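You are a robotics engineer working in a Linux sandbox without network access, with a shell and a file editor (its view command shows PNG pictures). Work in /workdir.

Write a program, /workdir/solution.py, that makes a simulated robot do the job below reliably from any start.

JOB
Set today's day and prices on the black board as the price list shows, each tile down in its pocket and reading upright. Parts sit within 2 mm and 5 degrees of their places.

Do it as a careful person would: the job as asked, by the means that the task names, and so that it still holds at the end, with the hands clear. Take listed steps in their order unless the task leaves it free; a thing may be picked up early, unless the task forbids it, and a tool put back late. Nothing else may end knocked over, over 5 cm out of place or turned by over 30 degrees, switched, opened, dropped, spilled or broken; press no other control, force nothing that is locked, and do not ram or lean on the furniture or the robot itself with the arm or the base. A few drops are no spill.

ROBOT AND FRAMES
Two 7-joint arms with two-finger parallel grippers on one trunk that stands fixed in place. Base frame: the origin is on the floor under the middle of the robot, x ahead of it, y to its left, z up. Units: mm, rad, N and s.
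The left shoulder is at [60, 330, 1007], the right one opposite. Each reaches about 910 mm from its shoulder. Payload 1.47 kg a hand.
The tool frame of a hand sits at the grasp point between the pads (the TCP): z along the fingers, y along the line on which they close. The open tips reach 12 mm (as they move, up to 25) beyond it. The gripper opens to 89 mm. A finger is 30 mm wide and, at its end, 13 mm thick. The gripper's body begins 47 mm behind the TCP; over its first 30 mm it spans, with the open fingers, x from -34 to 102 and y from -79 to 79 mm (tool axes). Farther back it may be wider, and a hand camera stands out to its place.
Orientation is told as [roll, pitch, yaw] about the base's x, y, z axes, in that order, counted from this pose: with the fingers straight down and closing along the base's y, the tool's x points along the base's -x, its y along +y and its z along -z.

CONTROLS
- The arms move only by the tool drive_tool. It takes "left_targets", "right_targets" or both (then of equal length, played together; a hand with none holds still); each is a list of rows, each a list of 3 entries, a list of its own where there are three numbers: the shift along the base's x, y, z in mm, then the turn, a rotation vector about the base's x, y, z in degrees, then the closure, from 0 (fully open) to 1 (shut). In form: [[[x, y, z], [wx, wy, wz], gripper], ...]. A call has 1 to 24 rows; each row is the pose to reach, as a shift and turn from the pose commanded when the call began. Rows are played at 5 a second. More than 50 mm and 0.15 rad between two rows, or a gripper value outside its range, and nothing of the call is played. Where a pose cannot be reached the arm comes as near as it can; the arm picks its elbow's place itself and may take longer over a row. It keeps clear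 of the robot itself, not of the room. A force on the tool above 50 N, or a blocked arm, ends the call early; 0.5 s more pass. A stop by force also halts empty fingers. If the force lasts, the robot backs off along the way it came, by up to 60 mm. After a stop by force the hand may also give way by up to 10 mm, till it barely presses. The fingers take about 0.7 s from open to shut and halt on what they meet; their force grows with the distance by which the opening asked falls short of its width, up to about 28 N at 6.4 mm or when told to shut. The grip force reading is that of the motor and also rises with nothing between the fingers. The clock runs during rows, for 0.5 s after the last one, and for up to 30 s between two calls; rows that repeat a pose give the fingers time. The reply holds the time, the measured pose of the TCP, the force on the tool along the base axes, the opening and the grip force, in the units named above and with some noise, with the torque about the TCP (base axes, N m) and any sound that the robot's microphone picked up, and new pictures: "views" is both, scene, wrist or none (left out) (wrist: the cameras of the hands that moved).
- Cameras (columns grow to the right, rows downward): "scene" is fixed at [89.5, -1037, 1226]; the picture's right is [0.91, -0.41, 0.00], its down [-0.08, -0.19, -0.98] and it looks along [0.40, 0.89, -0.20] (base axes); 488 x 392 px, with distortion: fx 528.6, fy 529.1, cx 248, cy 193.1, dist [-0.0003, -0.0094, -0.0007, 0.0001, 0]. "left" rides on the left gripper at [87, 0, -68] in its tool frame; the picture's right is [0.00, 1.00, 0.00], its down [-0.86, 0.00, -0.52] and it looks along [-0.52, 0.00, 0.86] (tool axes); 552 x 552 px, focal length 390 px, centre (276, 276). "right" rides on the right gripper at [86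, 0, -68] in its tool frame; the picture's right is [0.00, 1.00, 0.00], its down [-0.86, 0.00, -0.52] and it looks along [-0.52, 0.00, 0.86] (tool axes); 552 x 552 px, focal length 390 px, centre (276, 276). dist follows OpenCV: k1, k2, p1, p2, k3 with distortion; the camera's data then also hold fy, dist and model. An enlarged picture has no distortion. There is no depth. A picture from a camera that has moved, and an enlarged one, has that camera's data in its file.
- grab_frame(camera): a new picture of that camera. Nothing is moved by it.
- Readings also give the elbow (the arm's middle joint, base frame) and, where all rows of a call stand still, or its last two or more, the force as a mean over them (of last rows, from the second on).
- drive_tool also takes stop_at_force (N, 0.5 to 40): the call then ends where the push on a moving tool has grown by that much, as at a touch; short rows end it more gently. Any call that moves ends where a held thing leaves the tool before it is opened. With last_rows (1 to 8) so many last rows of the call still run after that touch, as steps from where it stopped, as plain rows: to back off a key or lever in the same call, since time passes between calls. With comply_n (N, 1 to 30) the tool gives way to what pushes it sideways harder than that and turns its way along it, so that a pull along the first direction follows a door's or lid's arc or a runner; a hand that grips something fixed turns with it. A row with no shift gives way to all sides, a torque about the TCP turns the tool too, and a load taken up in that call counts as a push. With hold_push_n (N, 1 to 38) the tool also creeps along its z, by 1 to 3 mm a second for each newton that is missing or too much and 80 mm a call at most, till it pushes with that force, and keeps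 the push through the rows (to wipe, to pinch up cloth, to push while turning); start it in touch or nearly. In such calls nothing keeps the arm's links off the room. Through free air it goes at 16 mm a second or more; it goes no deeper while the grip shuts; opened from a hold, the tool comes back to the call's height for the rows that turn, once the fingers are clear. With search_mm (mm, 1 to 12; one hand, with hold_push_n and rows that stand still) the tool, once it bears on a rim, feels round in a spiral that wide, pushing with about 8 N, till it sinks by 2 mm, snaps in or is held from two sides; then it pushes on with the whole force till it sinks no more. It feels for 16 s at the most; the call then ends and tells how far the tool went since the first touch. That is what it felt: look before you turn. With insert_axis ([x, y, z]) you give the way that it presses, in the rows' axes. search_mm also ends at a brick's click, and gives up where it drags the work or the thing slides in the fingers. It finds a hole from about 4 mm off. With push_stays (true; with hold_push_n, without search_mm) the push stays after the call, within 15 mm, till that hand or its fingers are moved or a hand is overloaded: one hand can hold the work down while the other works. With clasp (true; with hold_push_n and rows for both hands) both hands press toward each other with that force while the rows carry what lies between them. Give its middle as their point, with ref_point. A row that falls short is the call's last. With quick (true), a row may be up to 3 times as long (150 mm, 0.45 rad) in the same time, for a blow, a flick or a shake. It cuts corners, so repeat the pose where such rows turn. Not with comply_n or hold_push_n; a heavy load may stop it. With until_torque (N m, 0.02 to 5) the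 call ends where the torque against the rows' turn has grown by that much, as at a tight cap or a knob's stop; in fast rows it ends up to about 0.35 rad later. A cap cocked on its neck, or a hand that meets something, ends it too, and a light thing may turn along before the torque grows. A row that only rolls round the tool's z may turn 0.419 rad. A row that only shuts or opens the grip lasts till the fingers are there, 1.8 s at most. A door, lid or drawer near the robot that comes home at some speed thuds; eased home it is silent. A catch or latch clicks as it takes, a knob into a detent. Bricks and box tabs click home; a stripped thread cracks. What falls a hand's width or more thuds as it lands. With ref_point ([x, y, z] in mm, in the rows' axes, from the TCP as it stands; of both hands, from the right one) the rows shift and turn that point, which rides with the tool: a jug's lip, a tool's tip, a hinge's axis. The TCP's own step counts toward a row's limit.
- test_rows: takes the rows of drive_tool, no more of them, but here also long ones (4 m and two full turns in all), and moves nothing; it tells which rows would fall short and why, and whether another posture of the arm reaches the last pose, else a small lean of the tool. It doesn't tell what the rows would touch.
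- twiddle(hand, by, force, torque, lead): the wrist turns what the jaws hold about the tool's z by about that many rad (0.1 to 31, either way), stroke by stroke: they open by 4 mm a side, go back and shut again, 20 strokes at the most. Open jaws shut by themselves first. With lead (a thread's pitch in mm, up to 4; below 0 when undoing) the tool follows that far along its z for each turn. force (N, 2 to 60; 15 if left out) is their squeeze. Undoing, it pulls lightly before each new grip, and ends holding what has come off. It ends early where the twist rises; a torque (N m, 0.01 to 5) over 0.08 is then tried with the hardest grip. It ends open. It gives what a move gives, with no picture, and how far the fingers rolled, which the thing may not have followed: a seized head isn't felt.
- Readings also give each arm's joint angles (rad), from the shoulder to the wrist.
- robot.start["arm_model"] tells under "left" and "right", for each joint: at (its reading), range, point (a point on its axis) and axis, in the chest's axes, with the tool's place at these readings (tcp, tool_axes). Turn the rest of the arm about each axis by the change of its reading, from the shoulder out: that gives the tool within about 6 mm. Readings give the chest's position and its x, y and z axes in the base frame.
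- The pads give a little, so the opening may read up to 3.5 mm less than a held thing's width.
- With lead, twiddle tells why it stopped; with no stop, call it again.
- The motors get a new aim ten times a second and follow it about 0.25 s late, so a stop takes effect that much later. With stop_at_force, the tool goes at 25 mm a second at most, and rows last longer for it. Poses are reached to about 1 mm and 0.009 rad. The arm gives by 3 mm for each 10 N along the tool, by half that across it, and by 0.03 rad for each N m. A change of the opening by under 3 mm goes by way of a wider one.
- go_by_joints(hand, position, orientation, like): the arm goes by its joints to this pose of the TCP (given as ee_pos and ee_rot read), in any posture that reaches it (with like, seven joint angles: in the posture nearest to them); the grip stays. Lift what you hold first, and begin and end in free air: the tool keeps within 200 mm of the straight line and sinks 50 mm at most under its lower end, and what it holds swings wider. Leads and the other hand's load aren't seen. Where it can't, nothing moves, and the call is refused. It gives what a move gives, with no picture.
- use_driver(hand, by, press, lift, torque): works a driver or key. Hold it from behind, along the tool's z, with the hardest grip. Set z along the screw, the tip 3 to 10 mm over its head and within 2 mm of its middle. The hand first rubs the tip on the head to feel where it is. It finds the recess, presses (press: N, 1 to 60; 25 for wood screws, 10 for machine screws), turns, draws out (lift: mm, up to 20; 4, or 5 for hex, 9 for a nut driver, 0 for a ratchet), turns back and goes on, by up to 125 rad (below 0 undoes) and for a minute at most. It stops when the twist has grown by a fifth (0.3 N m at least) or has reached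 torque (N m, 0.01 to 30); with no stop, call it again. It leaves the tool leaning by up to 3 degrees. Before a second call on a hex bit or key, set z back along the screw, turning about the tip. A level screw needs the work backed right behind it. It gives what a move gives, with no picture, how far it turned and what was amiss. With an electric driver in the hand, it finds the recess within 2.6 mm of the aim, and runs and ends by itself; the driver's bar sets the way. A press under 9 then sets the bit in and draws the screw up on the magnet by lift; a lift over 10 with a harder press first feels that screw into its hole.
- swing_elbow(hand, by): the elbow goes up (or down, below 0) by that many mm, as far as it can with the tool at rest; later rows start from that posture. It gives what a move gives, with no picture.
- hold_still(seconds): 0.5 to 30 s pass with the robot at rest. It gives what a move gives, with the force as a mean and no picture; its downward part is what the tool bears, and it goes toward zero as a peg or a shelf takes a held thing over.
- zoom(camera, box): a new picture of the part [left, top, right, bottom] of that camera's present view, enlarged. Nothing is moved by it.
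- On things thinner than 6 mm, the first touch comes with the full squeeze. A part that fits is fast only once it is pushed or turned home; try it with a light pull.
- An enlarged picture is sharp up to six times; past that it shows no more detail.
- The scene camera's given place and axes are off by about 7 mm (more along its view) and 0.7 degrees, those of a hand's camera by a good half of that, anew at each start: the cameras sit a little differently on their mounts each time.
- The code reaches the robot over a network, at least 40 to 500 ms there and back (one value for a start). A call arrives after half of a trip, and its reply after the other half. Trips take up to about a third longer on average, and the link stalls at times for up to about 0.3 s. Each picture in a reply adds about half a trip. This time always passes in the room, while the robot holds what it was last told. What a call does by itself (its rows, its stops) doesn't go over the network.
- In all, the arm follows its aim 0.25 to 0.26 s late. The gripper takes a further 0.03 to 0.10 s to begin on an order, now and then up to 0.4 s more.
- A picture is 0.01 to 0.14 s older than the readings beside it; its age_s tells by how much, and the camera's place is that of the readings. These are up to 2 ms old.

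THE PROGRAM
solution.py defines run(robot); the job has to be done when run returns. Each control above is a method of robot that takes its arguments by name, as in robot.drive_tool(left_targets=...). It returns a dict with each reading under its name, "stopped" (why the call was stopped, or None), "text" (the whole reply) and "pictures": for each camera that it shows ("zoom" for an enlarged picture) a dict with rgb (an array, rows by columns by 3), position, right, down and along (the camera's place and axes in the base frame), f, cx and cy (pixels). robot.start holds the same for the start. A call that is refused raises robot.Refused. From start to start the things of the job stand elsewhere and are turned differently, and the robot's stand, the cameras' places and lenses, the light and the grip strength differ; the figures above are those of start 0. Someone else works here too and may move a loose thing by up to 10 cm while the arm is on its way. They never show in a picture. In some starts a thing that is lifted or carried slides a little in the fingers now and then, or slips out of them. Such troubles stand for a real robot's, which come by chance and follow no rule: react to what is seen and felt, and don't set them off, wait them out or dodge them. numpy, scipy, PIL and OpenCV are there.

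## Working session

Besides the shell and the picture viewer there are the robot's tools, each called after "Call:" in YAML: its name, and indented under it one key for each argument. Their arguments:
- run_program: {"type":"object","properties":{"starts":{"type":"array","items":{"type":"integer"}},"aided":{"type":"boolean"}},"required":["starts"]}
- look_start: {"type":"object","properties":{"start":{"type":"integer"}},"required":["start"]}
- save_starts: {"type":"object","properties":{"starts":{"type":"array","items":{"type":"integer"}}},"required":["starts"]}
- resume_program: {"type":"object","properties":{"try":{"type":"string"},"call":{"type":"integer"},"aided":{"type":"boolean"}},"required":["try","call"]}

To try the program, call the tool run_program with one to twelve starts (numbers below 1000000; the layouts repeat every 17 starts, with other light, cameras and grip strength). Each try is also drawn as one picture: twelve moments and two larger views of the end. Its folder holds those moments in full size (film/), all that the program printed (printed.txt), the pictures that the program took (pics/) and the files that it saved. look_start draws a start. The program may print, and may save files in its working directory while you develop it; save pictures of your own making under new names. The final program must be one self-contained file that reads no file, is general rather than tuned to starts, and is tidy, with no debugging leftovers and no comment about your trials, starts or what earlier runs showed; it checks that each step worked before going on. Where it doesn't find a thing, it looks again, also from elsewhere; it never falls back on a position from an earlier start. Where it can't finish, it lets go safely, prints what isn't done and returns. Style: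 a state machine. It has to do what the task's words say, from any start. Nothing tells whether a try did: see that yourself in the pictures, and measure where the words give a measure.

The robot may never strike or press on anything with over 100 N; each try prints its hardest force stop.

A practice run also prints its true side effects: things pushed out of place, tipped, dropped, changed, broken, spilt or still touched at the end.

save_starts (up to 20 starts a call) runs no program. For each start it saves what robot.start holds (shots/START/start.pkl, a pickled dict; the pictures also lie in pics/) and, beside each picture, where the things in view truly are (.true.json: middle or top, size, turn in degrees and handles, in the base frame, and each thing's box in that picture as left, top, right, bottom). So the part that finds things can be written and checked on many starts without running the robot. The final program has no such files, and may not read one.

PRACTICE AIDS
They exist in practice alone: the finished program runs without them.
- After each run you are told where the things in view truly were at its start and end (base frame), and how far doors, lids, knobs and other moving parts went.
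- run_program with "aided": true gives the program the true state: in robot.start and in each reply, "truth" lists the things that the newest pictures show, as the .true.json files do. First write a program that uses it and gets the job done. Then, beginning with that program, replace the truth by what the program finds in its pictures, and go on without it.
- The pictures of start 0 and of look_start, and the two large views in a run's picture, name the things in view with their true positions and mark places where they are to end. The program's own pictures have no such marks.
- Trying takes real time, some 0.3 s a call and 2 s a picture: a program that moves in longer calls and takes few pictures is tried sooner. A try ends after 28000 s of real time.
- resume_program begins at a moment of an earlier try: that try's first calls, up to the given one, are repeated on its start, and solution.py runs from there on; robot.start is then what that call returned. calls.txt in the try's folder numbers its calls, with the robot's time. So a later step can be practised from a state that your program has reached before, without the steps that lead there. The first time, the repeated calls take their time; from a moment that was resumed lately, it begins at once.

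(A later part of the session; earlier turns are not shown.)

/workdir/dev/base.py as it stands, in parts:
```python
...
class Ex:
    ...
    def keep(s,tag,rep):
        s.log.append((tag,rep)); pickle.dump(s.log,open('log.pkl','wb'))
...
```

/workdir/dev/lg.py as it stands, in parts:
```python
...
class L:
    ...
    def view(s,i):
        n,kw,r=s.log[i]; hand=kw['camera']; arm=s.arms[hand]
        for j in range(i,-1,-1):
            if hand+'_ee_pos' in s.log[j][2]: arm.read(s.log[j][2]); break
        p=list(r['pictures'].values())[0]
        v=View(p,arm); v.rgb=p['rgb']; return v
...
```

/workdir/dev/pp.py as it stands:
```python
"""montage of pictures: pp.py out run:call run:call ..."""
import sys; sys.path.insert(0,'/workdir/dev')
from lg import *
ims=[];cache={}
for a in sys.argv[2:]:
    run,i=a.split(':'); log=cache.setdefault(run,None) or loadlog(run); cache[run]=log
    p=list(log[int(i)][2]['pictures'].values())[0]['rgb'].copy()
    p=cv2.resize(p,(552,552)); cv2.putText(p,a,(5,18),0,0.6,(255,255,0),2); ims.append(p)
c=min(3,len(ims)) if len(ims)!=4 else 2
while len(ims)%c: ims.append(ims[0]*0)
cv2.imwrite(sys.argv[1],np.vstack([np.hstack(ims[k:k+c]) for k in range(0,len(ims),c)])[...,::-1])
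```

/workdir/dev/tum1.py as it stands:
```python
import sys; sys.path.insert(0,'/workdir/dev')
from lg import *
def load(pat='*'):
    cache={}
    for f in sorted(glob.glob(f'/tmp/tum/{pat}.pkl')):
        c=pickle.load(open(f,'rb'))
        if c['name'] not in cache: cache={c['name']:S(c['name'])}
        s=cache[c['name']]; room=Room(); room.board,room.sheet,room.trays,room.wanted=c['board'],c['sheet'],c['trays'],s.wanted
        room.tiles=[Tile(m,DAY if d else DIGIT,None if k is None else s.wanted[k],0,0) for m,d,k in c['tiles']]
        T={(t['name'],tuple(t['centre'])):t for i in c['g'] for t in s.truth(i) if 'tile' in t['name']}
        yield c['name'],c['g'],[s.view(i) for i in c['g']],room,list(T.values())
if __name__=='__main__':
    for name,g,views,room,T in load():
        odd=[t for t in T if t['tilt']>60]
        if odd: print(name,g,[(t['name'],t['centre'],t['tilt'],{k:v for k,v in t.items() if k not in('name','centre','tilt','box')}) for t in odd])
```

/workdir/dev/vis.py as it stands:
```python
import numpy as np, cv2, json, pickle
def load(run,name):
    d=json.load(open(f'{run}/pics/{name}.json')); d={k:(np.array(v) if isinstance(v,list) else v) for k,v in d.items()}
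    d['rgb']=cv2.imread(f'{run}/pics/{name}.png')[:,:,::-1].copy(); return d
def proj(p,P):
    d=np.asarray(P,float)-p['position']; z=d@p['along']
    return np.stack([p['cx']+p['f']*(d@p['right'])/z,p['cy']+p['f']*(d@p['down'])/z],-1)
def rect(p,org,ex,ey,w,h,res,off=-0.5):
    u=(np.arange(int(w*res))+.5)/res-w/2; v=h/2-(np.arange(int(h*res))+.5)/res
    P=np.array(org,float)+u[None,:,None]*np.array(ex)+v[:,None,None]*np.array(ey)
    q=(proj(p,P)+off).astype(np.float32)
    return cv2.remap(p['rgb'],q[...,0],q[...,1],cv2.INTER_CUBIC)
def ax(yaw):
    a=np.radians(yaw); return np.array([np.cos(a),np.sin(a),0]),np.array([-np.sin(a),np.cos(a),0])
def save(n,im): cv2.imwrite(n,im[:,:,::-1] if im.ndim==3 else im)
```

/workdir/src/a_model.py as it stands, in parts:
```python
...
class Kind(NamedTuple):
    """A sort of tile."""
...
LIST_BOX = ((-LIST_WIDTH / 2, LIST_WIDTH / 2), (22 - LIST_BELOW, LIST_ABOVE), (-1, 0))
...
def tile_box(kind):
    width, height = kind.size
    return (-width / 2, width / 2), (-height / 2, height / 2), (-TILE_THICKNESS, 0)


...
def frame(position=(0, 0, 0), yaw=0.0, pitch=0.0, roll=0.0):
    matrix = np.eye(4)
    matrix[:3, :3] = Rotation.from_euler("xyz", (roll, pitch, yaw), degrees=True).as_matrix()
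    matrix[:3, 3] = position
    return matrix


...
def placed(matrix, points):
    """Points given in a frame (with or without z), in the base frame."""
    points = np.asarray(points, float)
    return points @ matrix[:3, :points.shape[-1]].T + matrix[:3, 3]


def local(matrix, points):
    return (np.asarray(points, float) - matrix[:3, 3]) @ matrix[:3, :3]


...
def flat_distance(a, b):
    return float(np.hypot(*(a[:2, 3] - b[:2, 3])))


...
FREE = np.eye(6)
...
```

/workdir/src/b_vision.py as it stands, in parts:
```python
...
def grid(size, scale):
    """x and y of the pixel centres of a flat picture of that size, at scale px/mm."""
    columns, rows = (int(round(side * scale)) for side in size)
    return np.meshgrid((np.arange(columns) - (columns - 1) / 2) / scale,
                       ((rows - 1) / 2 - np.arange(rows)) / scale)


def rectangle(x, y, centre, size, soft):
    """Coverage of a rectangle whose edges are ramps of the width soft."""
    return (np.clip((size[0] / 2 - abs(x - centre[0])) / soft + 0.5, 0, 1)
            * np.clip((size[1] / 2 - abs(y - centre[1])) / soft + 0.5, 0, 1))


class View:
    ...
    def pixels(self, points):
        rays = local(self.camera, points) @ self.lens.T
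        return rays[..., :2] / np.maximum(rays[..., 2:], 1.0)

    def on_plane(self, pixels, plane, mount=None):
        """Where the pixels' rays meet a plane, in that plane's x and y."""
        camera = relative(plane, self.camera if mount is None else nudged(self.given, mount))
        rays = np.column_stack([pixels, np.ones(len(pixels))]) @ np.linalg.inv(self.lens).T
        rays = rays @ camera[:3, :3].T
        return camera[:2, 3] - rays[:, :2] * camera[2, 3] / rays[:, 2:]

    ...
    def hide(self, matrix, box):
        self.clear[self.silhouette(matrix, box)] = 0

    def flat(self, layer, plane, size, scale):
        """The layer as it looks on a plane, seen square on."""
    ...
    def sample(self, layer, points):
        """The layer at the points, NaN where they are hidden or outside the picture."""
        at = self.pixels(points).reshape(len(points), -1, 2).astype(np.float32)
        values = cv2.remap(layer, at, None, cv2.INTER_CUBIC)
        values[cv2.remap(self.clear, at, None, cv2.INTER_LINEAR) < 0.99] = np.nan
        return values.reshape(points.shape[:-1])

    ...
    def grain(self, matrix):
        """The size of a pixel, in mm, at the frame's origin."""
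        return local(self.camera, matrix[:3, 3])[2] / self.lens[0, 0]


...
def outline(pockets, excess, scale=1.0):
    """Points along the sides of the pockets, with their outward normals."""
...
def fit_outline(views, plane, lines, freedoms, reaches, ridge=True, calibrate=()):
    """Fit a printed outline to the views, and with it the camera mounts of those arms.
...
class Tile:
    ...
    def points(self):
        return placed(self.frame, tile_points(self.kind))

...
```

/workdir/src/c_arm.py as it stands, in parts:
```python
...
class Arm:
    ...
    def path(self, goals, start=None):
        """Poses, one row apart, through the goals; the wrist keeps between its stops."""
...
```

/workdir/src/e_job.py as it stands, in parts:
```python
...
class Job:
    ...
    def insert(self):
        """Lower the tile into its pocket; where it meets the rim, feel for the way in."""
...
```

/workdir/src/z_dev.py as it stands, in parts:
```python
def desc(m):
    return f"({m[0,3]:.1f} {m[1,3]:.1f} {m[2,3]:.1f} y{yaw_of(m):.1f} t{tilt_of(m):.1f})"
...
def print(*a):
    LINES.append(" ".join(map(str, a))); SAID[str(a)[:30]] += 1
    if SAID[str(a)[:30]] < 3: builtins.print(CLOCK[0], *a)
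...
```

```bash
cd /workdir; cat > dev/tum2.py <<'E'
import sys; sys.path.insert(0,'/workdir/dev')
from tum1 import *
SHAPES=[((30,40),18),((18,40),30),((18,30),40)]
def candidates(views,room,place,size,t):
    x,y=grid((260,260),0.5); out=[]
    tx,ty=grid((64,64),0.5)
    for h in range(t,t+29,4):
        plane=frame((*place[:2],room.counter+h))
        flats=np.array([np.where(v.flat(v.clear,plane,(260,260),0.5)>0.99,v.flat(v.soft,plane,(260,260),0.5),np.nan) for v in views])
        seen=np.isfinite(flats).sum(0)>=2
        dark=np.where(seen,np.fmin.reduce(flats),0).astype(np.float32)
        for yaw in range(0,180,10):
            u,w=local(frame(yaw=yaw),np.dstack([tx,ty,0*tx]))[...,:2].transpose(2,0,1)
            inner=rectangle(u,w,(0,0),size,2); rim=inner-rectangle(u,w,(0,0),np.subtract(size,8),2); ring=rectangle(u,w,(0,0),np.add(size,8),2)-inner
            # least contrast over the four sides
            sides=[]
            for m in (u>size[0]/2-5,-u>size[0]/2-5,w>size[1]/2-5,-w>size[1]/2-5):
                k=rim*m/(rim*m).sum()-ring*m/(ring*m).sum()
                sides.append(cv2.filter2D(dark,-1,k.astype(np.float32)))
            sides=np.array(sides)
            sc=np.prod(np.maximum(sides,0),0)**0.25*(cv2.erode(seen.astype(np.uint8),np.ones((7,7)))>0)
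            j=np.unravel_index(sc.argmax(),sc.shape)
            out.append((sc[j],plane@frame((x[j],y[j],0),yaw)))
    out.sort(key=lambda c:-c[0]); keep=[]
    for c in out:
        if all(flat_distance(c[1],k[1])>15 for k in keep): keep.append(c)
    return keep[:3]
if __name__=='__main__':
  for name,g,views,room,T in load(sys.argv[1] if sys.argv[1:] else '*'):
    t0=time.time()
    for v in views:
        v.soft=cv2.GaussianBlur(v.green,(0,0),1.0); v.hide(room.sheet,LIST_BOX)
    place=views[0].on_plane(views[0].lens[None,:2,2],frame((0,0,858)))[0]
    res=[]
    for size,t in SHAPES:
        for sc,m in candidates(views,room,place,size,t):
            if any(flat_distance(m,k.frame)<15 and abs(m[2,3]-k.frame[2,3])<12 for k in room.tiles): continue
            lines=outline([(0,0,Kind(size,None,None))],-0.6)
            f,share,n=fit_outline(views,m,lines,FREE,(5,3,1.5),ridge=False)
            res.append((share,sc,n,size,f))
    odd=[t for t in T if t['tilt']>60]
    print(name[4:],g[0],f'{time.time()-t0:.1f}s',[(t['centre'],t['tilt'],round(np.hypot(*(t['centre'][:2]-place)))) for t in odd])
    for share,sc,n,size,f in sorted(res,key=lambda r:-r[0])[:3]:
        true=any(np.hypot(*(t['centre'][:2]-f[:2,3]))<10 for t in odd)
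        if share>0.45 or true: print('     ','TRUE ' if true else 'false',f'{share:.2f} n{n} sc{sc:.0f}',size,desc(f))
E
python3 dev/tum2.py
```

```text
start22 68 3.8s []
      false 0.45 n19 sc82 (18, 30) (669.8 46.9 881.5 y-0.4 t4.7)
start22 96 3.7s []
      false 0.95 n55 sc82 (30, 40) (645.6 -304.9 861.6 y85.7 t0.8)
start22 112 3.5s []
start22 135 3.8s [([663.0, -249.0, 859.0], 90, 91)]
      TRUE  1.00 n60 sc82 (18, 40) (664.0 -248.0 873.7 y27.0 t1.0)
      false 0.52 n16 sc77 (18, 30) (502.0 -48.5 850.4 y-32.7 t32.2)
start22 189 3.5s [([663.0, -249.0, 859.0], 90, 215)]
start22 218 4.2s [([663.0, -249.0, 859.0], 90, 84)]
      TRUE  0.95 n57 sc82 (18, 40) (664.3 -247.9 873.6 y27.3 t1.3)
      false 0.48 n20 sc81 (18, 30) (606.6 -90.6 892.6 y89.2 t6.3)
      false 0.45 n19 sc67 (18, 30) (561.8 -89.5 897.2 y83.9 t8.5)
start22 233 3.5s [([663.0, -249.0, 859.0], 90, 126), ([569.0, -206.0, 856.0], 157, 42)]
      TRUE  0.97 n58 sc74 (18, 40) (664.3 -247.7 874.1 y27.4 t2.0)
      false 0.52 n31 sc81 (18, 30) (555.5 -81.6 888.2 y86.9 t11.1)
      TRUE  0.25 n15 sc67 (18, 30) (571.1 -201.4 880.9 y172.7 t12.4)
start22 263 3.9s [([663.0, -249.0, 859.0], 90, 404), ([569.0, -206.0, 856.0], 157, 376)]
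      false 0.46 n25 sc60 (18, 30) (588.0 171.5 905.4 y88.0 t3.7)
start29 56 4.4s []
start29 71 4.1s []
      false 0.62 n37 sc48 (30, 40) (544.2 -3.7 858.6 y89.7 t2.8)
      false 0.50 n30 sc76 (18, 30) (564.3 95.8 894.3 y98.7 t7.0)
      false 0.47 n28 sc71 (18, 40) (561.1 95.2 893.6 y98.3 t16.6)
start29 111 4.5s [([617.0, 302.0, 853.0], 180, 94)]
      TRUE  1.00 n60 sc91 (30, 40) (616.4 300.9 861.4 y154.0 t1.0)
start29 139 4.8s [([617.0, 302.0, 853.0], 180, 328), ([561.0, -81.0, 849.0], 180, 65)]
      TRUE  0.72 n43 sc93 (30, 40) (560.7 -81.4 856.5 y98.3 t1.7)
start29 167 4.2s [([617.0, 302.0, 853.0], 180, 343), ([561.0, -81.0, 849.0], 180, 48)]
start29 210 3.9s [([617.0, 302.0, 853.0], 180, 123), ([561.0, -81.0, 849.0], 180, 267)]
      TRUE  0.35 n20 sc53 (18, 40) (614.8 294.0 881.1 y153.9 t8.8)
start33 83 6.4s []
      false 0.53 n21 sc71 (18, 30) (510.1 -207.3 858.0 y-23.1 t37.2)
start33 126 5.8s []
      false 0.58 n35 sc81 (18, 30) (537.4 -23.9 883.9 y94.5 t5.9)
      false 0.46 n11 sc76 (18, 30) (446.0 -224.1 845.4 y85.3 t7.2)
start33 170 5.6s [([546.0, -151.0, 860.0], 90, 60)]
      TRUE  0.88 n53 sc102 (18, 30) (545.1 -152.9 878.9 y99.3 t1.0)
      false 0.52 n31 sc82 (18, 30) (534.2 -26.0 887.5 y94.0 t19.4)
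      false 0.50 n30 sc78 (18, 30) (587.5 -64.6 888.5 y95.0 t4.3)
start33 189 5.2s [([546.0, -151.0, 860.0], 90, 203)]
start33 206 5.4s [([546.0, -151.0, 860.0], 90, 141)]
      TRUE  0.86 n38 sc88 (18, 30) (544.8 -152.7 878.9 y99.9 t1.6)
      false 0.49 n19 sc69 (18, 40) (531.7 -20.7 890.3 y94.1 t6.7)
start33 236 4.4s [([546.0, -151.0, 860.0], 90, 177)]
start33 266 4.8s [([546.0, -151.0, 860.0], 90, 307)]
      false 0.88 n35 sc101 (30, 40) (528.4 28.5 868.6 y94.5 t3.0)
start33 315 5.8s [([546.0, -151.0, 860.0], 90, 453)]
      false 0.60 n21 sc71 (18, 40) (634.4 148.5 879.8 y-3.2 t21.0)
start34 70 5.4s []
      false 0.53 n21 sc93 (18, 30) (672.2 27.0 898.2 y91.1 t10.1)
start34 127 5.8s []
      false 0.49 n26 sc63 (18, 30) (573.7 68.3 886.2 y93.4 t6.6)
start34 157 5.3s []
      false 0.48 n29 sc66 (18, 30) (679.0 122.2 883.8 y93.5 t6.2)
start34 172 5.1s []
start34 247 5.4s []
start34 295 5.2s []
start34 323 5.4s []
      false 0.46 n12 sc71 (18, 40) (447.2 -282.8 853.5 y78.5 t18.9)
start34 339 4.4s []
start35 59 6.6s []
      false 0.57 n34 sc77 (30, 40) (576.6 -119.9 859.4 y85.2 t3.8)
start35 84 5.7s []
      false 0.67 n40 sc51 (30, 40) (574.3 -118.2 854.4 y84.6 t6.9)
start35 99 5.5s []
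start35 127 4.9s []
start35 157 6.0s [([590.0, -343.0, 864.0], 90, 32)]
      TRUE  1.00 n60 sc110 (18, 30) (591.5 -342.4 883.9 y175.7 t0.4)
      TRUE  0.63 n38 sc69 (18, 40) (591.9 -337.7 884.2 y-4.6 t3.8)
start35 185 4.4s [([590.0, -343.0, 864.0], 90, 278)]
start35 252 4.4s [([590.0, -343.0, 864.0], 90, 475)]
      false 0.50 n20 sc47 (18, 40) (547.5 154.1 892.3 y0.2 t25.8)
start35 267 4.0s [([590.0, -343.0, 864.0], 90, 423)]
start35 324 4.2s [([590.0, -343.0, 864.0], 90, 388)]
      false 0.60 n25 sc83 (18, 30) (685.1 -27.1 898.2 y84.6 t7.8)
      false 0.52 n22 sc81 (18, 30) (681.8 -69.0 897.9 y84.0 t7.9)
start36 56 5.4s []
start36 83 4.5s []
start36 99 5.3s []
      false 0.50 n20 sc87 (18, 30) (557.0 46.8 898.1 y-3.2 t6.7)
      false 0.46 n19 sc54 (30, 40) (566.4 50.4 882.6 y87.3 t6.9)
start36 122 3.9s []
start36 169 4.1s []
start36 196 4.2s []
start36 230 4.6s []
      false 0.47 n19 sc103 (18, 30) (564.9 76.1 908.8 y88.0 t6.5)
start36 273 6.2s []
      false 0.53 n32 sc70 (18, 40) (539.1 -270.0 872.1 y146.2 t22.4)
```

```bash
cd /workdir; python3 dev/pp.py /tmp/a.png 015_start22:96 015_start22:99 015_start22:101 015_start29:167 015_start29:169 015_start29:171 015_start22:233 015_start22:235 015_start22:237; python3 - <<'E'
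import sys; sys.path.insert(0,'/workdir/dev')
from tum1 import *
for pat in('015_start22_096','015_start33_266'):
  for name,g,views,room,T in load(pat):
    print([(desc(t.frame),t.face and room.wanted.index(t.face)) for t in room.tiles]); print([(t['name'],t['centre'],t['tilt']) for t in T])
E
```

```text
[('(571.0 273.6 862.2 y-102.5 t0.0)', 1), ('(646.3 247.0 862.2 y6.0 t0.0)', 3), ('(644.0 320.8 862.2 y-83.9 t0.0)', 0), ('(718.0 233.9 862.2 y-75.4 t0.0)', None), ('(795.0 240.5 858.2 y169.6 t0.0)', 4), ('(477.2 287.7 858.2 y-11.2 t0.0)', 6), ('(488.4 -238.9 858.2 y-39.6 t0.0)', 5), ('(571.5 -346.0 862.2 y-78.8 t0.0)', None), ('(641.2 -390.9 862.2 y-79.9 t0.0)', None), ('(632.0 -265.8 862.2 y57.6 t0.0)', 2), ('(828.4 -371.4 858.2 y-121.2 t0.0)', 4), ('(664.7 -79.7 870.2 y-92.8 t0.0)', 2)]
[('tuesday tile', [643.0, 320.0, 853.0], 0), ('number one tile', [570.0, 273.0, 853.0], 0), ('number four tile', [663.0, -80.0, 861.0], 0), ('number five tile', [644.0, -306.0, 853.0], 0), ('number two tile', [794.0, 239.0, 849.0], 0), ('number three tile', [487.0, -239.0, 849.0], 0), ('number seven tile', [476.0, 287.0, 849.0], 0), ('number two tile', [827.0, -372.0, 849.0], 0), ('number five tile', [645.0, 246.0, 853.0], 0), ('number four tile', [630.0, -264.0, 853.0], 0), ('friday tile', [570.0, -347.0, 853.0], 0), ('number six tile', [640.0, -391.0, 853.0], 0)]
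[('(565.1 250.0 861.7 y-6.1 t0.0)', None), ('(717.0 281.3 861.7 y-75.1 t0.0)', None), ('(814.7 414.0 857.7 y45.0 t0.0)', 4), ('(568.7 -300.5 861.7 y-79.3 t0.0)', None), ('(639.6 -342.3 861.7 y-80.1 t0.0)', None), ('(536.0 -65.2 869.7 y-86.1 t0.0)', 2), ('(533.8 -18.2 869.7 y-86.0 t0.0)', 3), ('(644.2 -10.3 869.7 y-86.1 t0.0)', 2), ('(528.7 28.3 869.7 y-86.5 t0.0)', 4), ('(591.7 -60.8 869.7 y-85.9 t0.0)', 6), ('(640.2 37.5 869.7 y-86.4 t0.0)', 1), ('(647.3 -55.9 869.7 y-86.1 t0.0)', 3), ('(582.8 163.7 876.7 y-177.2 t0.0)', None), ('(572.2 184.5 860.4 y7.2 t10.3)', 0)]
[('tuesday tile', [572.0, 191.0, 857.0], 44), ('number one tile', [641.0, 39.0, 861.0], 0), ('number four tile', [644.0, -8.0, 861.0], 0), ('number five tile', [533.0, -17.0, 861.0], 0), ('number two tile', [814.0, 415.0, 849.0], 0), ('number three tile', [546.0, -151.0, 860.0], 90), ('number seven tile', [592.0, -60.0, 861.0], 0), ('number two tile', [529.0, 30.0, 861.0], 0), ('number five tile', [647.0, -54.0, 861.0], 0), ('number four tile', [536.0, -64.0, 861.0], 0), ('number eight tile', [565.0, 251.0, 853.0], 0), ('number zero tile', [717.0, 283.0, 853.0], 0), ('friday tile', [570.0, -297.0, 853.0], 0)]
```

View /tmp/a.png

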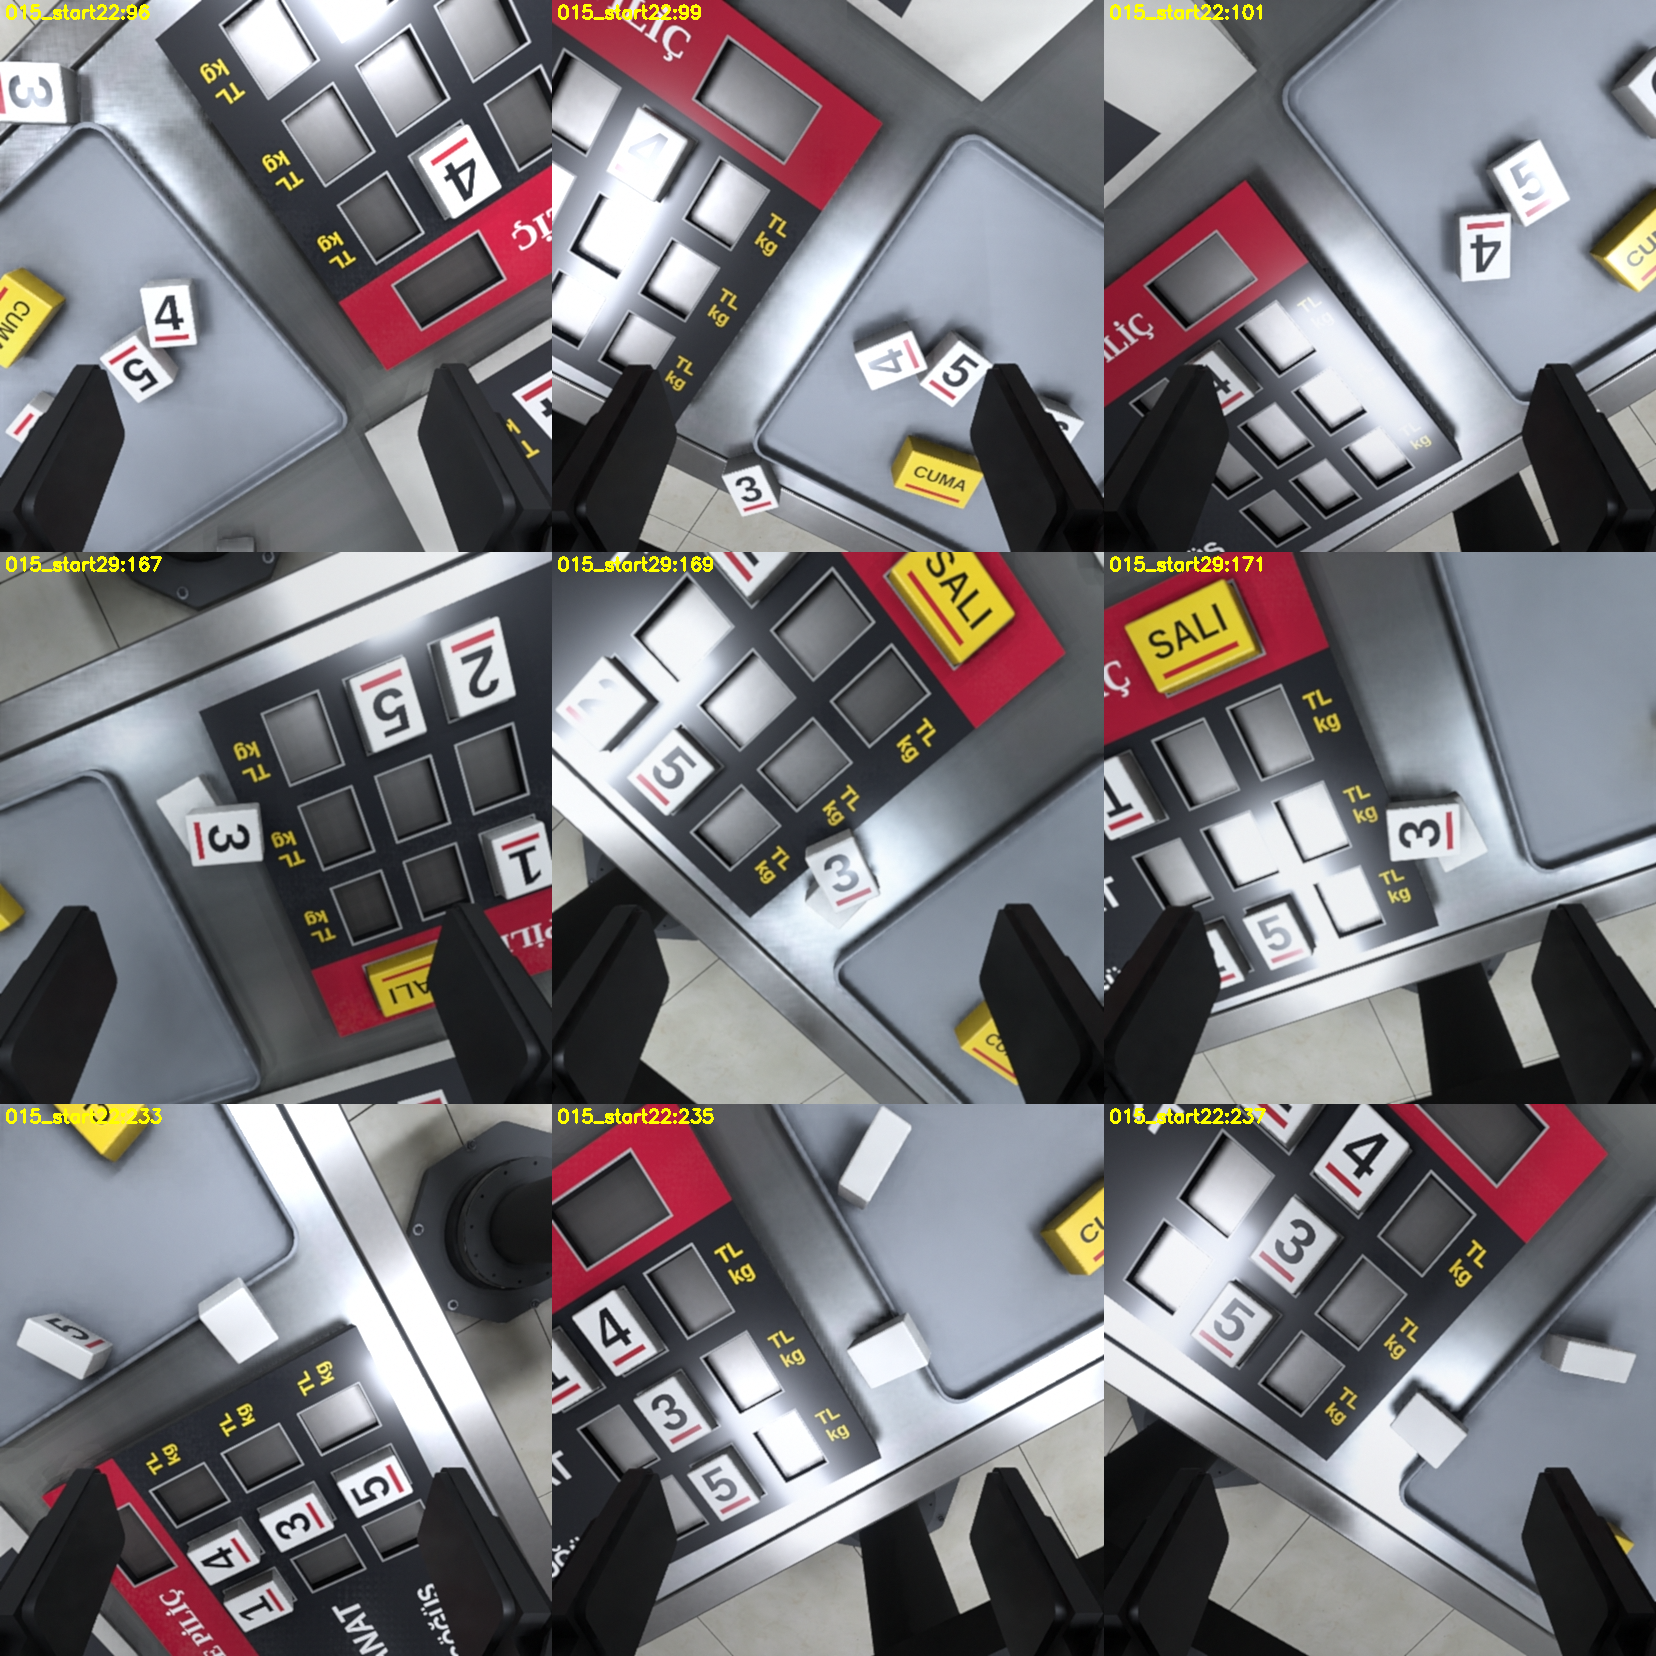

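```bash
cd /workdir; cat > dev/tum3.py <<'E'
import sys; sys.path.insert(0,'/workdir/dev')
import lg
from tum1 import *
SHAPES=[((30,40),18),((18,40),30),((18,30),40)]
def trace2(view, plane, points, normals, reach, ridge):
    step, blur = 0.1, max(0.6, 0.9 * view.grain(plane))
    rim = int(2.5 * blur / step)
    across = np.arange(-round(reach / step) - rim, round(reach / step) + rim + 1) * step
    strips = (points[:, None, None] + across[:, None, None] * normals[:, None, None]
              + np.linspace(-2, 2, 5)[:, None] * normals[:, None, None, ::-1])
    profile = view.sample(view.green, placed(plane, strips)).mean(2)
    response = -gaussian_filter1d(profile, blur / step, 1, 1, truncate=2.5)
    response = np.nan_to_num(response[:, rim:-rim]) * (blur / step)
    response = np.maximum(response,-NEG*response)
    peak = response.argmax(1)
    found = np.flatnonzero((response.max(1) > THR) & (peak > 0) & (peak < response.shape[1] - 1))
    on_line = points + across[rim + peak, None] * normals
    return found, view.pixels(placed(plane, on_line[found]))
NEG=0.6;THR=3
lg.trace=trace2
def candidates(views,room,place,size,t):
    x,y=grid((280,280),0.5); out=[]
    tx,ty=grid(np.add(size,12),0.5)
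    inner=rectangle(tx,ty,(0,0),size,2).astype(np.float32); line=(rectangle(tx,ty,(0,0),np.add(size,4),2)-rectangle(tx,ty,(0,0),np.subtract(size,4),2)).astype(np.float32)
    for h in range(t,t+29,4):
      best=(-1,None)
      for yaw in range(0,180,10):
        plane=frame((*place[:2],room.counter+h),yaw)
        cl=np.array([v.flat(v.clear,plane,(280,280),0.5) for v in views])
        b=np.array([v.flat(v.soft,plane,(280,280),0.5) for v in views]); e=np.array([v.flat(v.edges,plane,(280,280),0.5) for v in views])
        if MODE==0: B=(b*cl).sum(0)/np.maximum(cl.sum(0),2)
        else: B=np.where(cl.sum(0)>1.9,np.where(cl>0.99,b,1).min(0),0)
        E=(e*cl).sum(0)/np.maximum(cl.sum(0),2)
        B[::2,::2]+=0.05;E[::2,::2]+=0.05
        sc=cv2.matchTemplate(B.astype(np.float32),inner,cv2.TM_CCOEFF_NORMED)+cv2.matchTemplate(E.astype(np.float32),line,cv2.TM_CCOEFF_NORMED)
        r,c=np.unravel_index(sc.argmax(),sc.shape); p=np.s_[r:r+inner.shape[0],c:c+inner.shape[1]]
        if sc[r,c]/2>best[0]: best=(sc[r,c]/2,plane@frame((x[p].mean(),y[p].mean(),0)))
      out.append(best)
    out.sort(key=lambda c:-c[0]); keep=[]
    for c in out:
        if all(flat_distance(c[1],k[1])>15 for k in keep): keep.append(c)
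    return keep[:2]
if __name__=='__main__':
  MODE=int(sys.argv[2])
  for name,g,views,room,T in load(sys.argv[1]):
    t0=time.time()
    for v in views:
        v.soft=cv2.GaussianBlur(v.green,(0,0),1.2)/255; v.hide(room.sheet,LIST_BOX)
        v.edges=cv2.GaussianBlur(np.clip(gaussian_gradient_magnitude(np.log(v.green+10),0.8)*20,0,1),(0,0),1.2)
        for k in room.tiles: v.hide(k.frame,(*tile_box(k.kind)[:2],(-1,0)))
    place=views[0].on_plane(views[0].lens[None,:2,2],frame((0,0,858)))[0]
    res=[]
    for size,t in SHAPES:
        for sc,m in candidates(views,room,place,size,t):
            lines=outline([(0,0,Kind(size,None,None))],-0.6)
            fits=[fit_outline(views,m@frame(pitch=p,roll=r),lines,FREE,(4,2.5,1.5),ridge=False) for p,r in((0,0),(20,0),(-20,0),(0,20),(0,-20))]
            f,share,n=max(fits,key=lambda f:f[2])
            gx,gy=grid(np.subtract(size,7),0.5)
            sp=[]
            for v in views:
                s=v.sample(v.green,placed(f,np.dstack([gx,gy]))); s=s[np.isfinite(s)]
                if len(s)>20: sp.append(np.percentile(s,5)/np.percentile(s,95))
            res.append((share,sc,n,size,f,min(sp,default=0)))
    odd=[t for t in T if t['tilt']>60]
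    print(name[4:],g[0],f'{time.time()-t0:.1f}s',[(t['centre'],t['tilt'],round(np.hypot(*(t['centre'][:2]-place)))) for t in odd])
    for share,sc,n,size,f,ev in sorted(res,key=lambda r:-r[0])[:3]:
        true=any(np.hypot(*(t['centre'][:2]-f[:2,3]))<10 for t in odd)
        if share>0.55 and ev>0.6 or true: print('     ','TRUE ' if true else 'false',f'{share:.2f} n{n} sc{sc:.2f} even{ev:.2f}',size,desc(f))
E
(python3 dev/tum3.py '*' 0 > /tmp/m0.txt &  python3 dev/tum3.py '*' 1 > /tmp/m1.txt; wait); for f in /tmp/m0.txt /tmp/m1.txt; do grep -B1 '^  ' $f | grep -v '^--'; echo; done
```

```text
start22 96 10.3s []
      false 0.67 n40 sc0.70 even0.63 (30, 40) (608.0 -125.6 858.9 y87.3 t2.9)
start22 112 9.6s []
      false 0.58 n35 sc0.54 even0.65 (18, 40) (553.7 -82.3 861.2 y86.9 t8.6)
start22 135 10.5s [([663.0, -249.0, 859.0], 90, 91)]
      TRUE  1.00 n60 sc0.76 even0.97 (18, 40) (664.0 -248.0 873.7 y27.0 t0.7)
      false 0.77 n46 sc0.75 even0.63 (30, 40) (664.0 -128.1 861.0 y87.5 t3.6)
start22 218 9.2s [([663.0, -249.0, 859.0], 90, 84)]
      TRUE  0.95 n57 sc0.75 even0.95 (18, 40) (664.3 -247.9 873.6 y27.2 t1.4)
      false 0.75 n45 sc0.68 even0.67 (30, 40) (607.6 -125.6 858.6 y89.1 t5.1)
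start22 233 8.7s [([663.0, -249.0, 859.0], 90, 126), ([569.0, -206.0, 856.0], 157, 42)]
      TRUE  0.97 n58 sc0.60 even0.93 (30, 40) (570.7 -202.3 864.1 y1.2 t22.2)
      TRUE  0.97 n58 sc0.67 even0.94 (18, 40) (664.3 -247.7 874.1 y27.4 t2.0)
start29 111 7.4s [([617.0, 302.0, 853.0], 180, 94)]
      TRUE  1.00 n60 sc0.76 even0.98 (30, 40) (616.4 300.9 861.4 y154.0 t1.0)
      TRUE  1.00 n60 sc0.48 even0.98 (30, 40) (616.4 300.9 861.4 y154.0 t1.0)
start29 139 8.5s [([617.0, 302.0, 853.0], 180, 328), ([561.0, -81.0, 849.0], 180, 65)]
      false 0.65 n39 sc0.58 even0.75 (18, 40) (543.1 79.6 861.2 y89.4 t21.5)
start29 210 10.0s [([617.0, 302.0, 853.0], 180, 123), ([561.0, -81.0, 849.0], 180, 267)]
      TRUE  0.98 n57 sc0.67 even0.97 (30, 40) (616.4 301.4 860.8 y154.1 t0.8)
start33 170 14.4s [([546.0, -151.0, 860.0], 90, 60)]
      TRUE  0.97 n58 sc0.70 even0.94 (18, 30) (545.1 -152.9 878.9 y99.2 t1.0)
      TRUE  0.70 n42 sc0.59 even0.39 (18, 40) (540.2 -153.9 878.4 y99.8 t2.4)
start33 206 13.4s [([546.0, -151.0, 860.0], 90, 141)]
      TRUE  0.86 n38 sc0.72 even0.98 (18, 30) (544.8 -152.7 878.9 y99.8 t1.4)
      false 0.72 n43 sc0.64 even0.62 (30, 40) (587.3 31.6 858.5 y93.6 t4.6)
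start33 266 16.6s [([546.0, -151.0, 860.0], 90, 307)]
      false 0.65 n39 sc0.60 even0.64 (30, 40) (586.8 36.2 858.8 y94.0 t3.9)
start34 70 16.2s []
      false 0.63 n38 sc0.67 even0.62 (30, 40) (568.4 65.3 859.3 y92.8 t1.1)
      false 0.62 n37 sc0.70 even0.65 (30, 40) (570.4 18.3 859.5 y93.7 t2.7)
start34 339 13.5s []
      false 0.79 n42 sc0.70 even0.65 (30, 40) (565.6 107.6 860.2 y92.5 t2.4)
      false 0.65 n37 sc0.53 even0.65 (18, 40) (565.8 101.6 860.0 y93.0 t4.6)
start35 59 7.7s []
      false 0.72 n43 sc0.69 even0.64 (30, 40) (631.9 -124.7 860.3 y86.1 t2.2)
start35 84 9.0s []
      false 0.68 n41 sc0.75 even0.64 (30, 40) (579.8 -73.3 859.9 y85.7 t0.8)
start35 127 8.9s []
      false 0.60 n36 sc0.70 even0.67 (30, 40) (638.4 -30.5 858.2 y86.4 t3.7)
start36 56 9.5s []
      false 0.63 n38 sc0.75 even0.64 (30, 40) (571.8 118.8 862.0 y87.7 t6.7)
start36 83 13.1s []
      false 0.65 n39 sc0.63 even0.71 (30, 40) (568.4 29.5 860.6 y88.1 t1.1)
start36 99 8.9s []
      false 0.68 n41 sc0.70 even0.69 (30, 40) (566.2 26.7 855.6 y87.8 t3.3)
start36 230 13.2s []
      false 0.67 n40 sc0.63 even0.63 (30, 40) (625.8 70.1 857.4 y85.5 t5.1)

start22 96 10.3s []
      false 0.67 n40 sc0.68 even0.63 (30, 40) (608.0 -125.6 858.9 y87.3 t2.9)
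start22 112 11.6s []
      false 0.58 n35 sc0.53 even0.65 (18, 40) (553.8 -82.3 861.2 y86.9 t9.2)
start22 135 9.5s [([663.0, -249.0, 859.0], 90, 91)]
      TRUE  1.00 n60 sc0.75 even0.97 (18, 40) (664.0 -248.0 873.7 y27.0 t0.7)
start22 218 9.0s [([663.0, -249.0, 859.0], 90, 84)]
      TRUE  0.95 n57 sc0.74 even0.95 (18, 40) (664.3 -247.9 873.6 y27.2 t1.4)
      TRUE  0.58 n35 sc0.51 even0.37 (30, 40) (659.2 -250.1 876.2 y26.7 t10.6)
start22 233 8.2s [([663.0, -249.0, 859.0], 90, 126), ([569.0, -206.0, 856.0], 157, 42)]
      TRUE  0.97 n58 sc0.60 even0.93 (30, 40) (570.7 -202.3 864.1 y1.2 t22.2)
      TRUE  0.97 n58 sc0.66 even0.94 (18, 40) (664.3 -247.7 874.2 y27.2 t1.5)
start29 111 7.5s [([617.0, 302.0, 853.0], 180, 94)]
      TRUE  1.00 n60 sc0.75 even0.98 (30, 40) (616.4 300.9 861.4 y154.0 t1.0)
start29 139 9.2s [([617.0, 302.0, 853.0], 180, 328), ([561.0, -81.0, 849.0], 180, 65)]
      TRUE  0.83 n50 sc0.75 even0.86 (30, 40) (560.6 -81.4 856.7 y98.0 t1.1)
start29 210 10.1s [([617.0, 302.0, 853.0], 180, 123), ([561.0, -81.0, 849.0], 180, 267)]
      TRUE  0.98 n57 sc0.60 even0.97 (30, 40) (616.4 301.4 860.9 y154.1 t0.8)
      TRUE  0.35 n20 sc0.58 even0.55 (18, 40) (614.8 294.0 881.0 y154.0 t8.7)
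start33 126 13.3s []
      false 0.60 n33 sc0.59 even0.63 (30, 40) (590.7 -15.6 861.0 y93.8 t4.0)
start33 170 15.1s [([546.0, -151.0, 860.0], 90, 60)]
      TRUE  0.97 n58 sc0.75 even0.94 (18, 30) (545.1 -152.9 878.9 y99.2 t1.0)
      TRUE  0.70 n42 sc0.64 even0.39 (18, 40) (540.2 -153.9 878.4 y99.8 t2.4)
start33 189 13.7s [([546.0, -151.0, 860.0], 90, 203)]
      false 0.58 n35 sc0.51 even0.68 (30, 40) (698.7 -27.9 858.8 y4.1 t1.2)
start33 206 13.5s [([546.0, -151.0, 860.0], 90, 141)]
      TRUE  0.86 n38 sc0.66 even0.98 (18, 30) (544.8 -152.7 878.9 y99.8 t1.4)
start33 266 15.1s [([546.0, -151.0, 860.0], 90, 307)]
      false 0.65 n39 sc0.50 even0.64 (30, 40) (586.8 36.2 858.8 y94.0 t3.9)
start34 70 15.1s []
      false 0.63 n38 sc0.64 even0.62 (30, 40) (568.4 65.3 859.3 y92.8 t1.1)
      false 0.62 n37 sc0.65 even0.65 (30, 40) (570.4 18.3 859.5 y93.7 t2.7)
start34 339 11.7s []
      false 0.79 n42 sc0.65 even0.65 (30, 40) (565.6 107.6 860.2 y92.5 t2.4)
start35 59 9.8s []
      false 0.58 n22 sc0.56 even0.67 (18, 30) (730.6 -141.3 907.7 y86.7 t16.6)
start35 84 9.3s []
      false 0.68 n41 sc0.72 even0.64 (30, 40) (579.8 -73.3 859.9 y85.7 t0.8)
start35 99 9.1s []
      false 0.68 n41 sc0.59 even0.63 (30, 40) (579.7 -73.4 860.6 y85.4 t2.8)
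start35 127 8.8s []
      false 0.63 n38 sc0.61 even0.65 (30, 40) (583.1 -25.9 858.1 y85.7 t3.7)
start36 56 8.8s []
      false 0.63 n38 sc0.73 even0.64 (30, 40) (571.8 118.8 862.0 y87.7 t6.7)
start36 99 7.8s []
      false 0.68 n41 sc0.64 even0.69 (30, 40) (566.3 26.7 855.7 y87.7 t3.3)
start36 169 14.2s []
      false 0.65 n39 sc0.51 even0.60 (30, 40) (566.8 29.7 858.3 y89.7 t5.9)
      false 0.62 n32 sc0.53 even0.63 (18, 40) (619.7 33.9 864.9 y83.7 t22.9)
```

```bash
cd /workdir; cat > dev/tum4.py <<'E'
import sys; sys.path.insert(0,'/workdir/dev')
from tum3 import *
def candidates(views,room,place,size,t):
    A=(280,280)
    x,y=grid(A,0.5); out=[]
    tx,ty=grid(np.add(size,12),0.5)
    inner=rectangle(tx,ty,(0,0),size,2).astype(np.float32); line=(rectangle(tx,ty,(0,0),np.add(size,4),2)-rectangle(tx,ty,(0,0),np.subtract(size,4),2)).astype(np.float32)
    core=(rectangle(tx,ty,(0,0),np.subtract(size,9),1)>0.5).astype(np.uint8)
    res={m:[] for m in range(4)}
    for h in range(t,t+29,4):
      for yaw in range(0,180,10):
        plane=frame((*place[:2],room.counter+h),yaw)
        cl=np.array([v.flat(v.clear,plane,A,0.5) for v in views])
        b=np.array([v.flat(v.soft,plane,A,0.5) for v in views]); e=np.array([v.flat(v.edges,plane,A,0.5) for v in views])
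        B=np.where(cl.sum(0)>1.9,np.where(cl>0.99,b,1).min(0),0).astype(np.float32)
        E=((e*cl).sum(0)/np.maximum(cl.sum(0),2)).astype(np.float32)
        low=cv2.erode(B,core,anchor=(0,0))
        B[::2,::2]+=0.05;E[::2,::2]+=0.05
        nb=cv2.matchTemplate(B,inner,cv2.TM_CCOEFF_NORMED);ne=cv2.matchTemplate(E,line,cv2.TM_CCOEFF_NORMED)
        low=low[:ne.shape[0],:ne.shape[1]]
        ce=cv2.matchTemplate(E,line,cv2.TM_CCOEFF)/((line-line.mean())**2).sum()
        for m,sc in enumerate([ne*low,(nb+ne)/2*low,ce*low,(nb+ne)/2*low**2]):
          r,c=np.unravel_index(sc.argmax(),sc.shape); p=np.s_[r:r+inner.shape[0],c:c+inner.shape[1]]
          res[m].append((sc[r,c],plane@frame((x[p].mean(),y[p].mean(),0)),size))
    return res
for name,g,views,room,T in load(sys.argv[1]):
    odd=[t for t in T if t['tilt']>60]
    place=views[0].on_plane(views[0].lens[None,:2,2],frame((0,0,858)))[0]
    odd=[t for t in odd if np.hypot(*(t['centre'][:2]-place))<130]
    if not odd: continue
    for v in views:
        v.soft=cv2.GaussianBlur(v.green,(0,0),1.2)/255; v.hide(room.sheet,LIST_BOX)
        v.edges=cv2.GaussianBlur(np.clip(gaussian_gradient_magnitude(np.log(v.green+10),0.8)*20,0,1),(0,0),1.2)
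    R=[candidates(views,room,place,*s) for s in SHAPES]
    print(name,g[0],[(t['centre'],t['tilt']) for t in odd])
    for m in range(4):
        out=sorted(sum((r[m] for r in R),[]),key=lambda c:-c[0]); keep=[]
        for c in out:
            if all(flat_distance(c[1],k[1])>15 for k in keep): keep.append(c)
        print('   ',m,*[('T' if any(np.hypot(*(t['centre'][:2]-c[1][:2,3]))<10 for t in odd) else 'f')+f'{c[0]:.2f}{c[2]}' for c in keep[:4]])
E
python3 dev/tum4.py '*'
```

```text
015_start22 135 [([663.0, -249.0, 859.0], 90)]
    0 T0.51(18, 40) f0.29(30, 40) f0.23(18, 30) f0.22(18, 30)
    1 T0.64(18, 40) f0.35(30, 40) f0.30(18, 40) f0.29(18, 30)
    2 T0.36(18, 40) f0.22(30, 40) f0.16(18, 30) f0.11(18, 30)
    3 T0.54(18, 40) f0.24(18, 30) f0.17(18, 30) f0.12(18, 40)
015_start22 218 [([663.0, -249.0, 859.0], 90)]
    0 T0.47(18, 40) f0.30(18, 40) f0.28(18, 40) f0.27(18, 30)
    1 T0.59(18, 40) f0.34(18, 40) f0.31(30, 40) f0.29(18, 30)
    2 T0.33(18, 40) f0.19(30, 40) f0.18(18, 40) f0.18(18, 40)
    3 T0.47(18, 40) f0.23(18, 40) f0.21(18, 40) f0.20(18, 30)
015_start22 233 [([663.0, -249.0, 859.0], 90), ([569.0, -206.0, 856.0], 157)]
    0 T0.44(18, 40) f0.38(18, 40) T0.38(30, 40) f0.31(18, 30)
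    1 T0.55(30, 40) T0.54(18, 40) f0.39(18, 40) f0.30(30, 40)
    2 T0.29(18, 40) T0.27(30, 40) f0.24(18, 40) f0.19(30, 40)
    3 T0.47(30, 40) T0.43(18, 40) f0.26(18, 40) f0.20(18, 40)
015_start29 111 [([617.0, 302.0, 853.0], 180)]
    0 T0.54(30, 40) f0.41(18, 30) f0.34(30, 40) f0.29(18, 40)
    1 T0.68(30, 40) f0.35(18, 30) f0.34(30, 40) f0.32(18, 30)
    2 T0.43(30, 40) f0.26(30, 40) f0.15(18, 30) f0.11(18, 40)
    3 T0.61(30, 40) f0.25(18, 30) f0.19(18, 30) f0.18(30, 40)
015_start29 139 [([561.0, -81.0, 849.0], 180)]
    0 T0.45(30, 40) f0.33(18, 30) f0.29(18, 30) f0.27(18, 40)
    1 T0.57(30, 40) f0.39(18, 30) f0.32(18, 30) f0.30(18, 30)
    2 T0.32(30, 40) f0.14(30, 40) f0.12(18, 30) f0.12(18, 30)
    3 T0.44(30, 40) f0.27(18, 30) f0.22(18, 30) f0.20(18, 30)
015_start29 167 [([561.0, -81.0, 849.0], 180)]
    0 f0.33(18, 40) f0.29(18, 30) f0.23(18, 30) f0.21(18, 40)
    1 f0.40(18, 40) f0.32(18, 30) f0.30(18, 30) f0.29(18, 30)
    2 f0.16(18, 40) f0.15(30, 40) f0.14(18, 40) f0.13(18, 40)
    3 f0.31(18, 30) f0.20(18, 30) f0.20(18, 30) f0.17(18, 30)
015_start29 210 [([617.0, 302.0, 853.0], 180)]
    0 f0.34(18, 30) T0.27(30, 40) f0.23(18, 30) f0.16(18, 30)
    1 f0.49(18, 30) f0.27(18, 30) f0.25(18, 30) f0.22(18, 40)
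    2 T0.24(30, 40) f0.11(18, 30) f0.08(30, 40) f0.06(30, 40)
    3 f0.41(18, 30) f0.17(18, 30) f0.13(18, 30) f0.13(18, 30)
015_start33 170 [([546.0, -151.0, 860.0], 90)]
    0 T0.47(18, 30) f0.40(18, 40) f0.36(18, 40) f0.30(18, 40)
    1 T0.62(18, 30) f0.29(18, 40) f0.28(18, 40) f0.27(18, 30)
    2 T0.30(18, 30) f0.13(18, 40) f0.13(30, 40) f0.10(18, 40)
    3 T0.51(18, 30) f0.19(18, 40) f0.17(18, 40) f0.16(18, 30)
015_start35 157 [([590.0, -343.0, 864.0], 90)]
    0 T0.46(18, 30) f0.41(18, 40) f0.36(30, 40) f0.34(18, 30)
    1 T0.67(18, 30) f0.36(18, 40) f0.34(18, 40) f0.28(18, 30)
    2 T0.34(18, 30) f0.17(18, 30) f0.14(30, 40) f0.13(18, 40)
    3 T0.63(18, 30) f0.26(18, 40) f0.23(18, 40) f0.20(18, 30)
```

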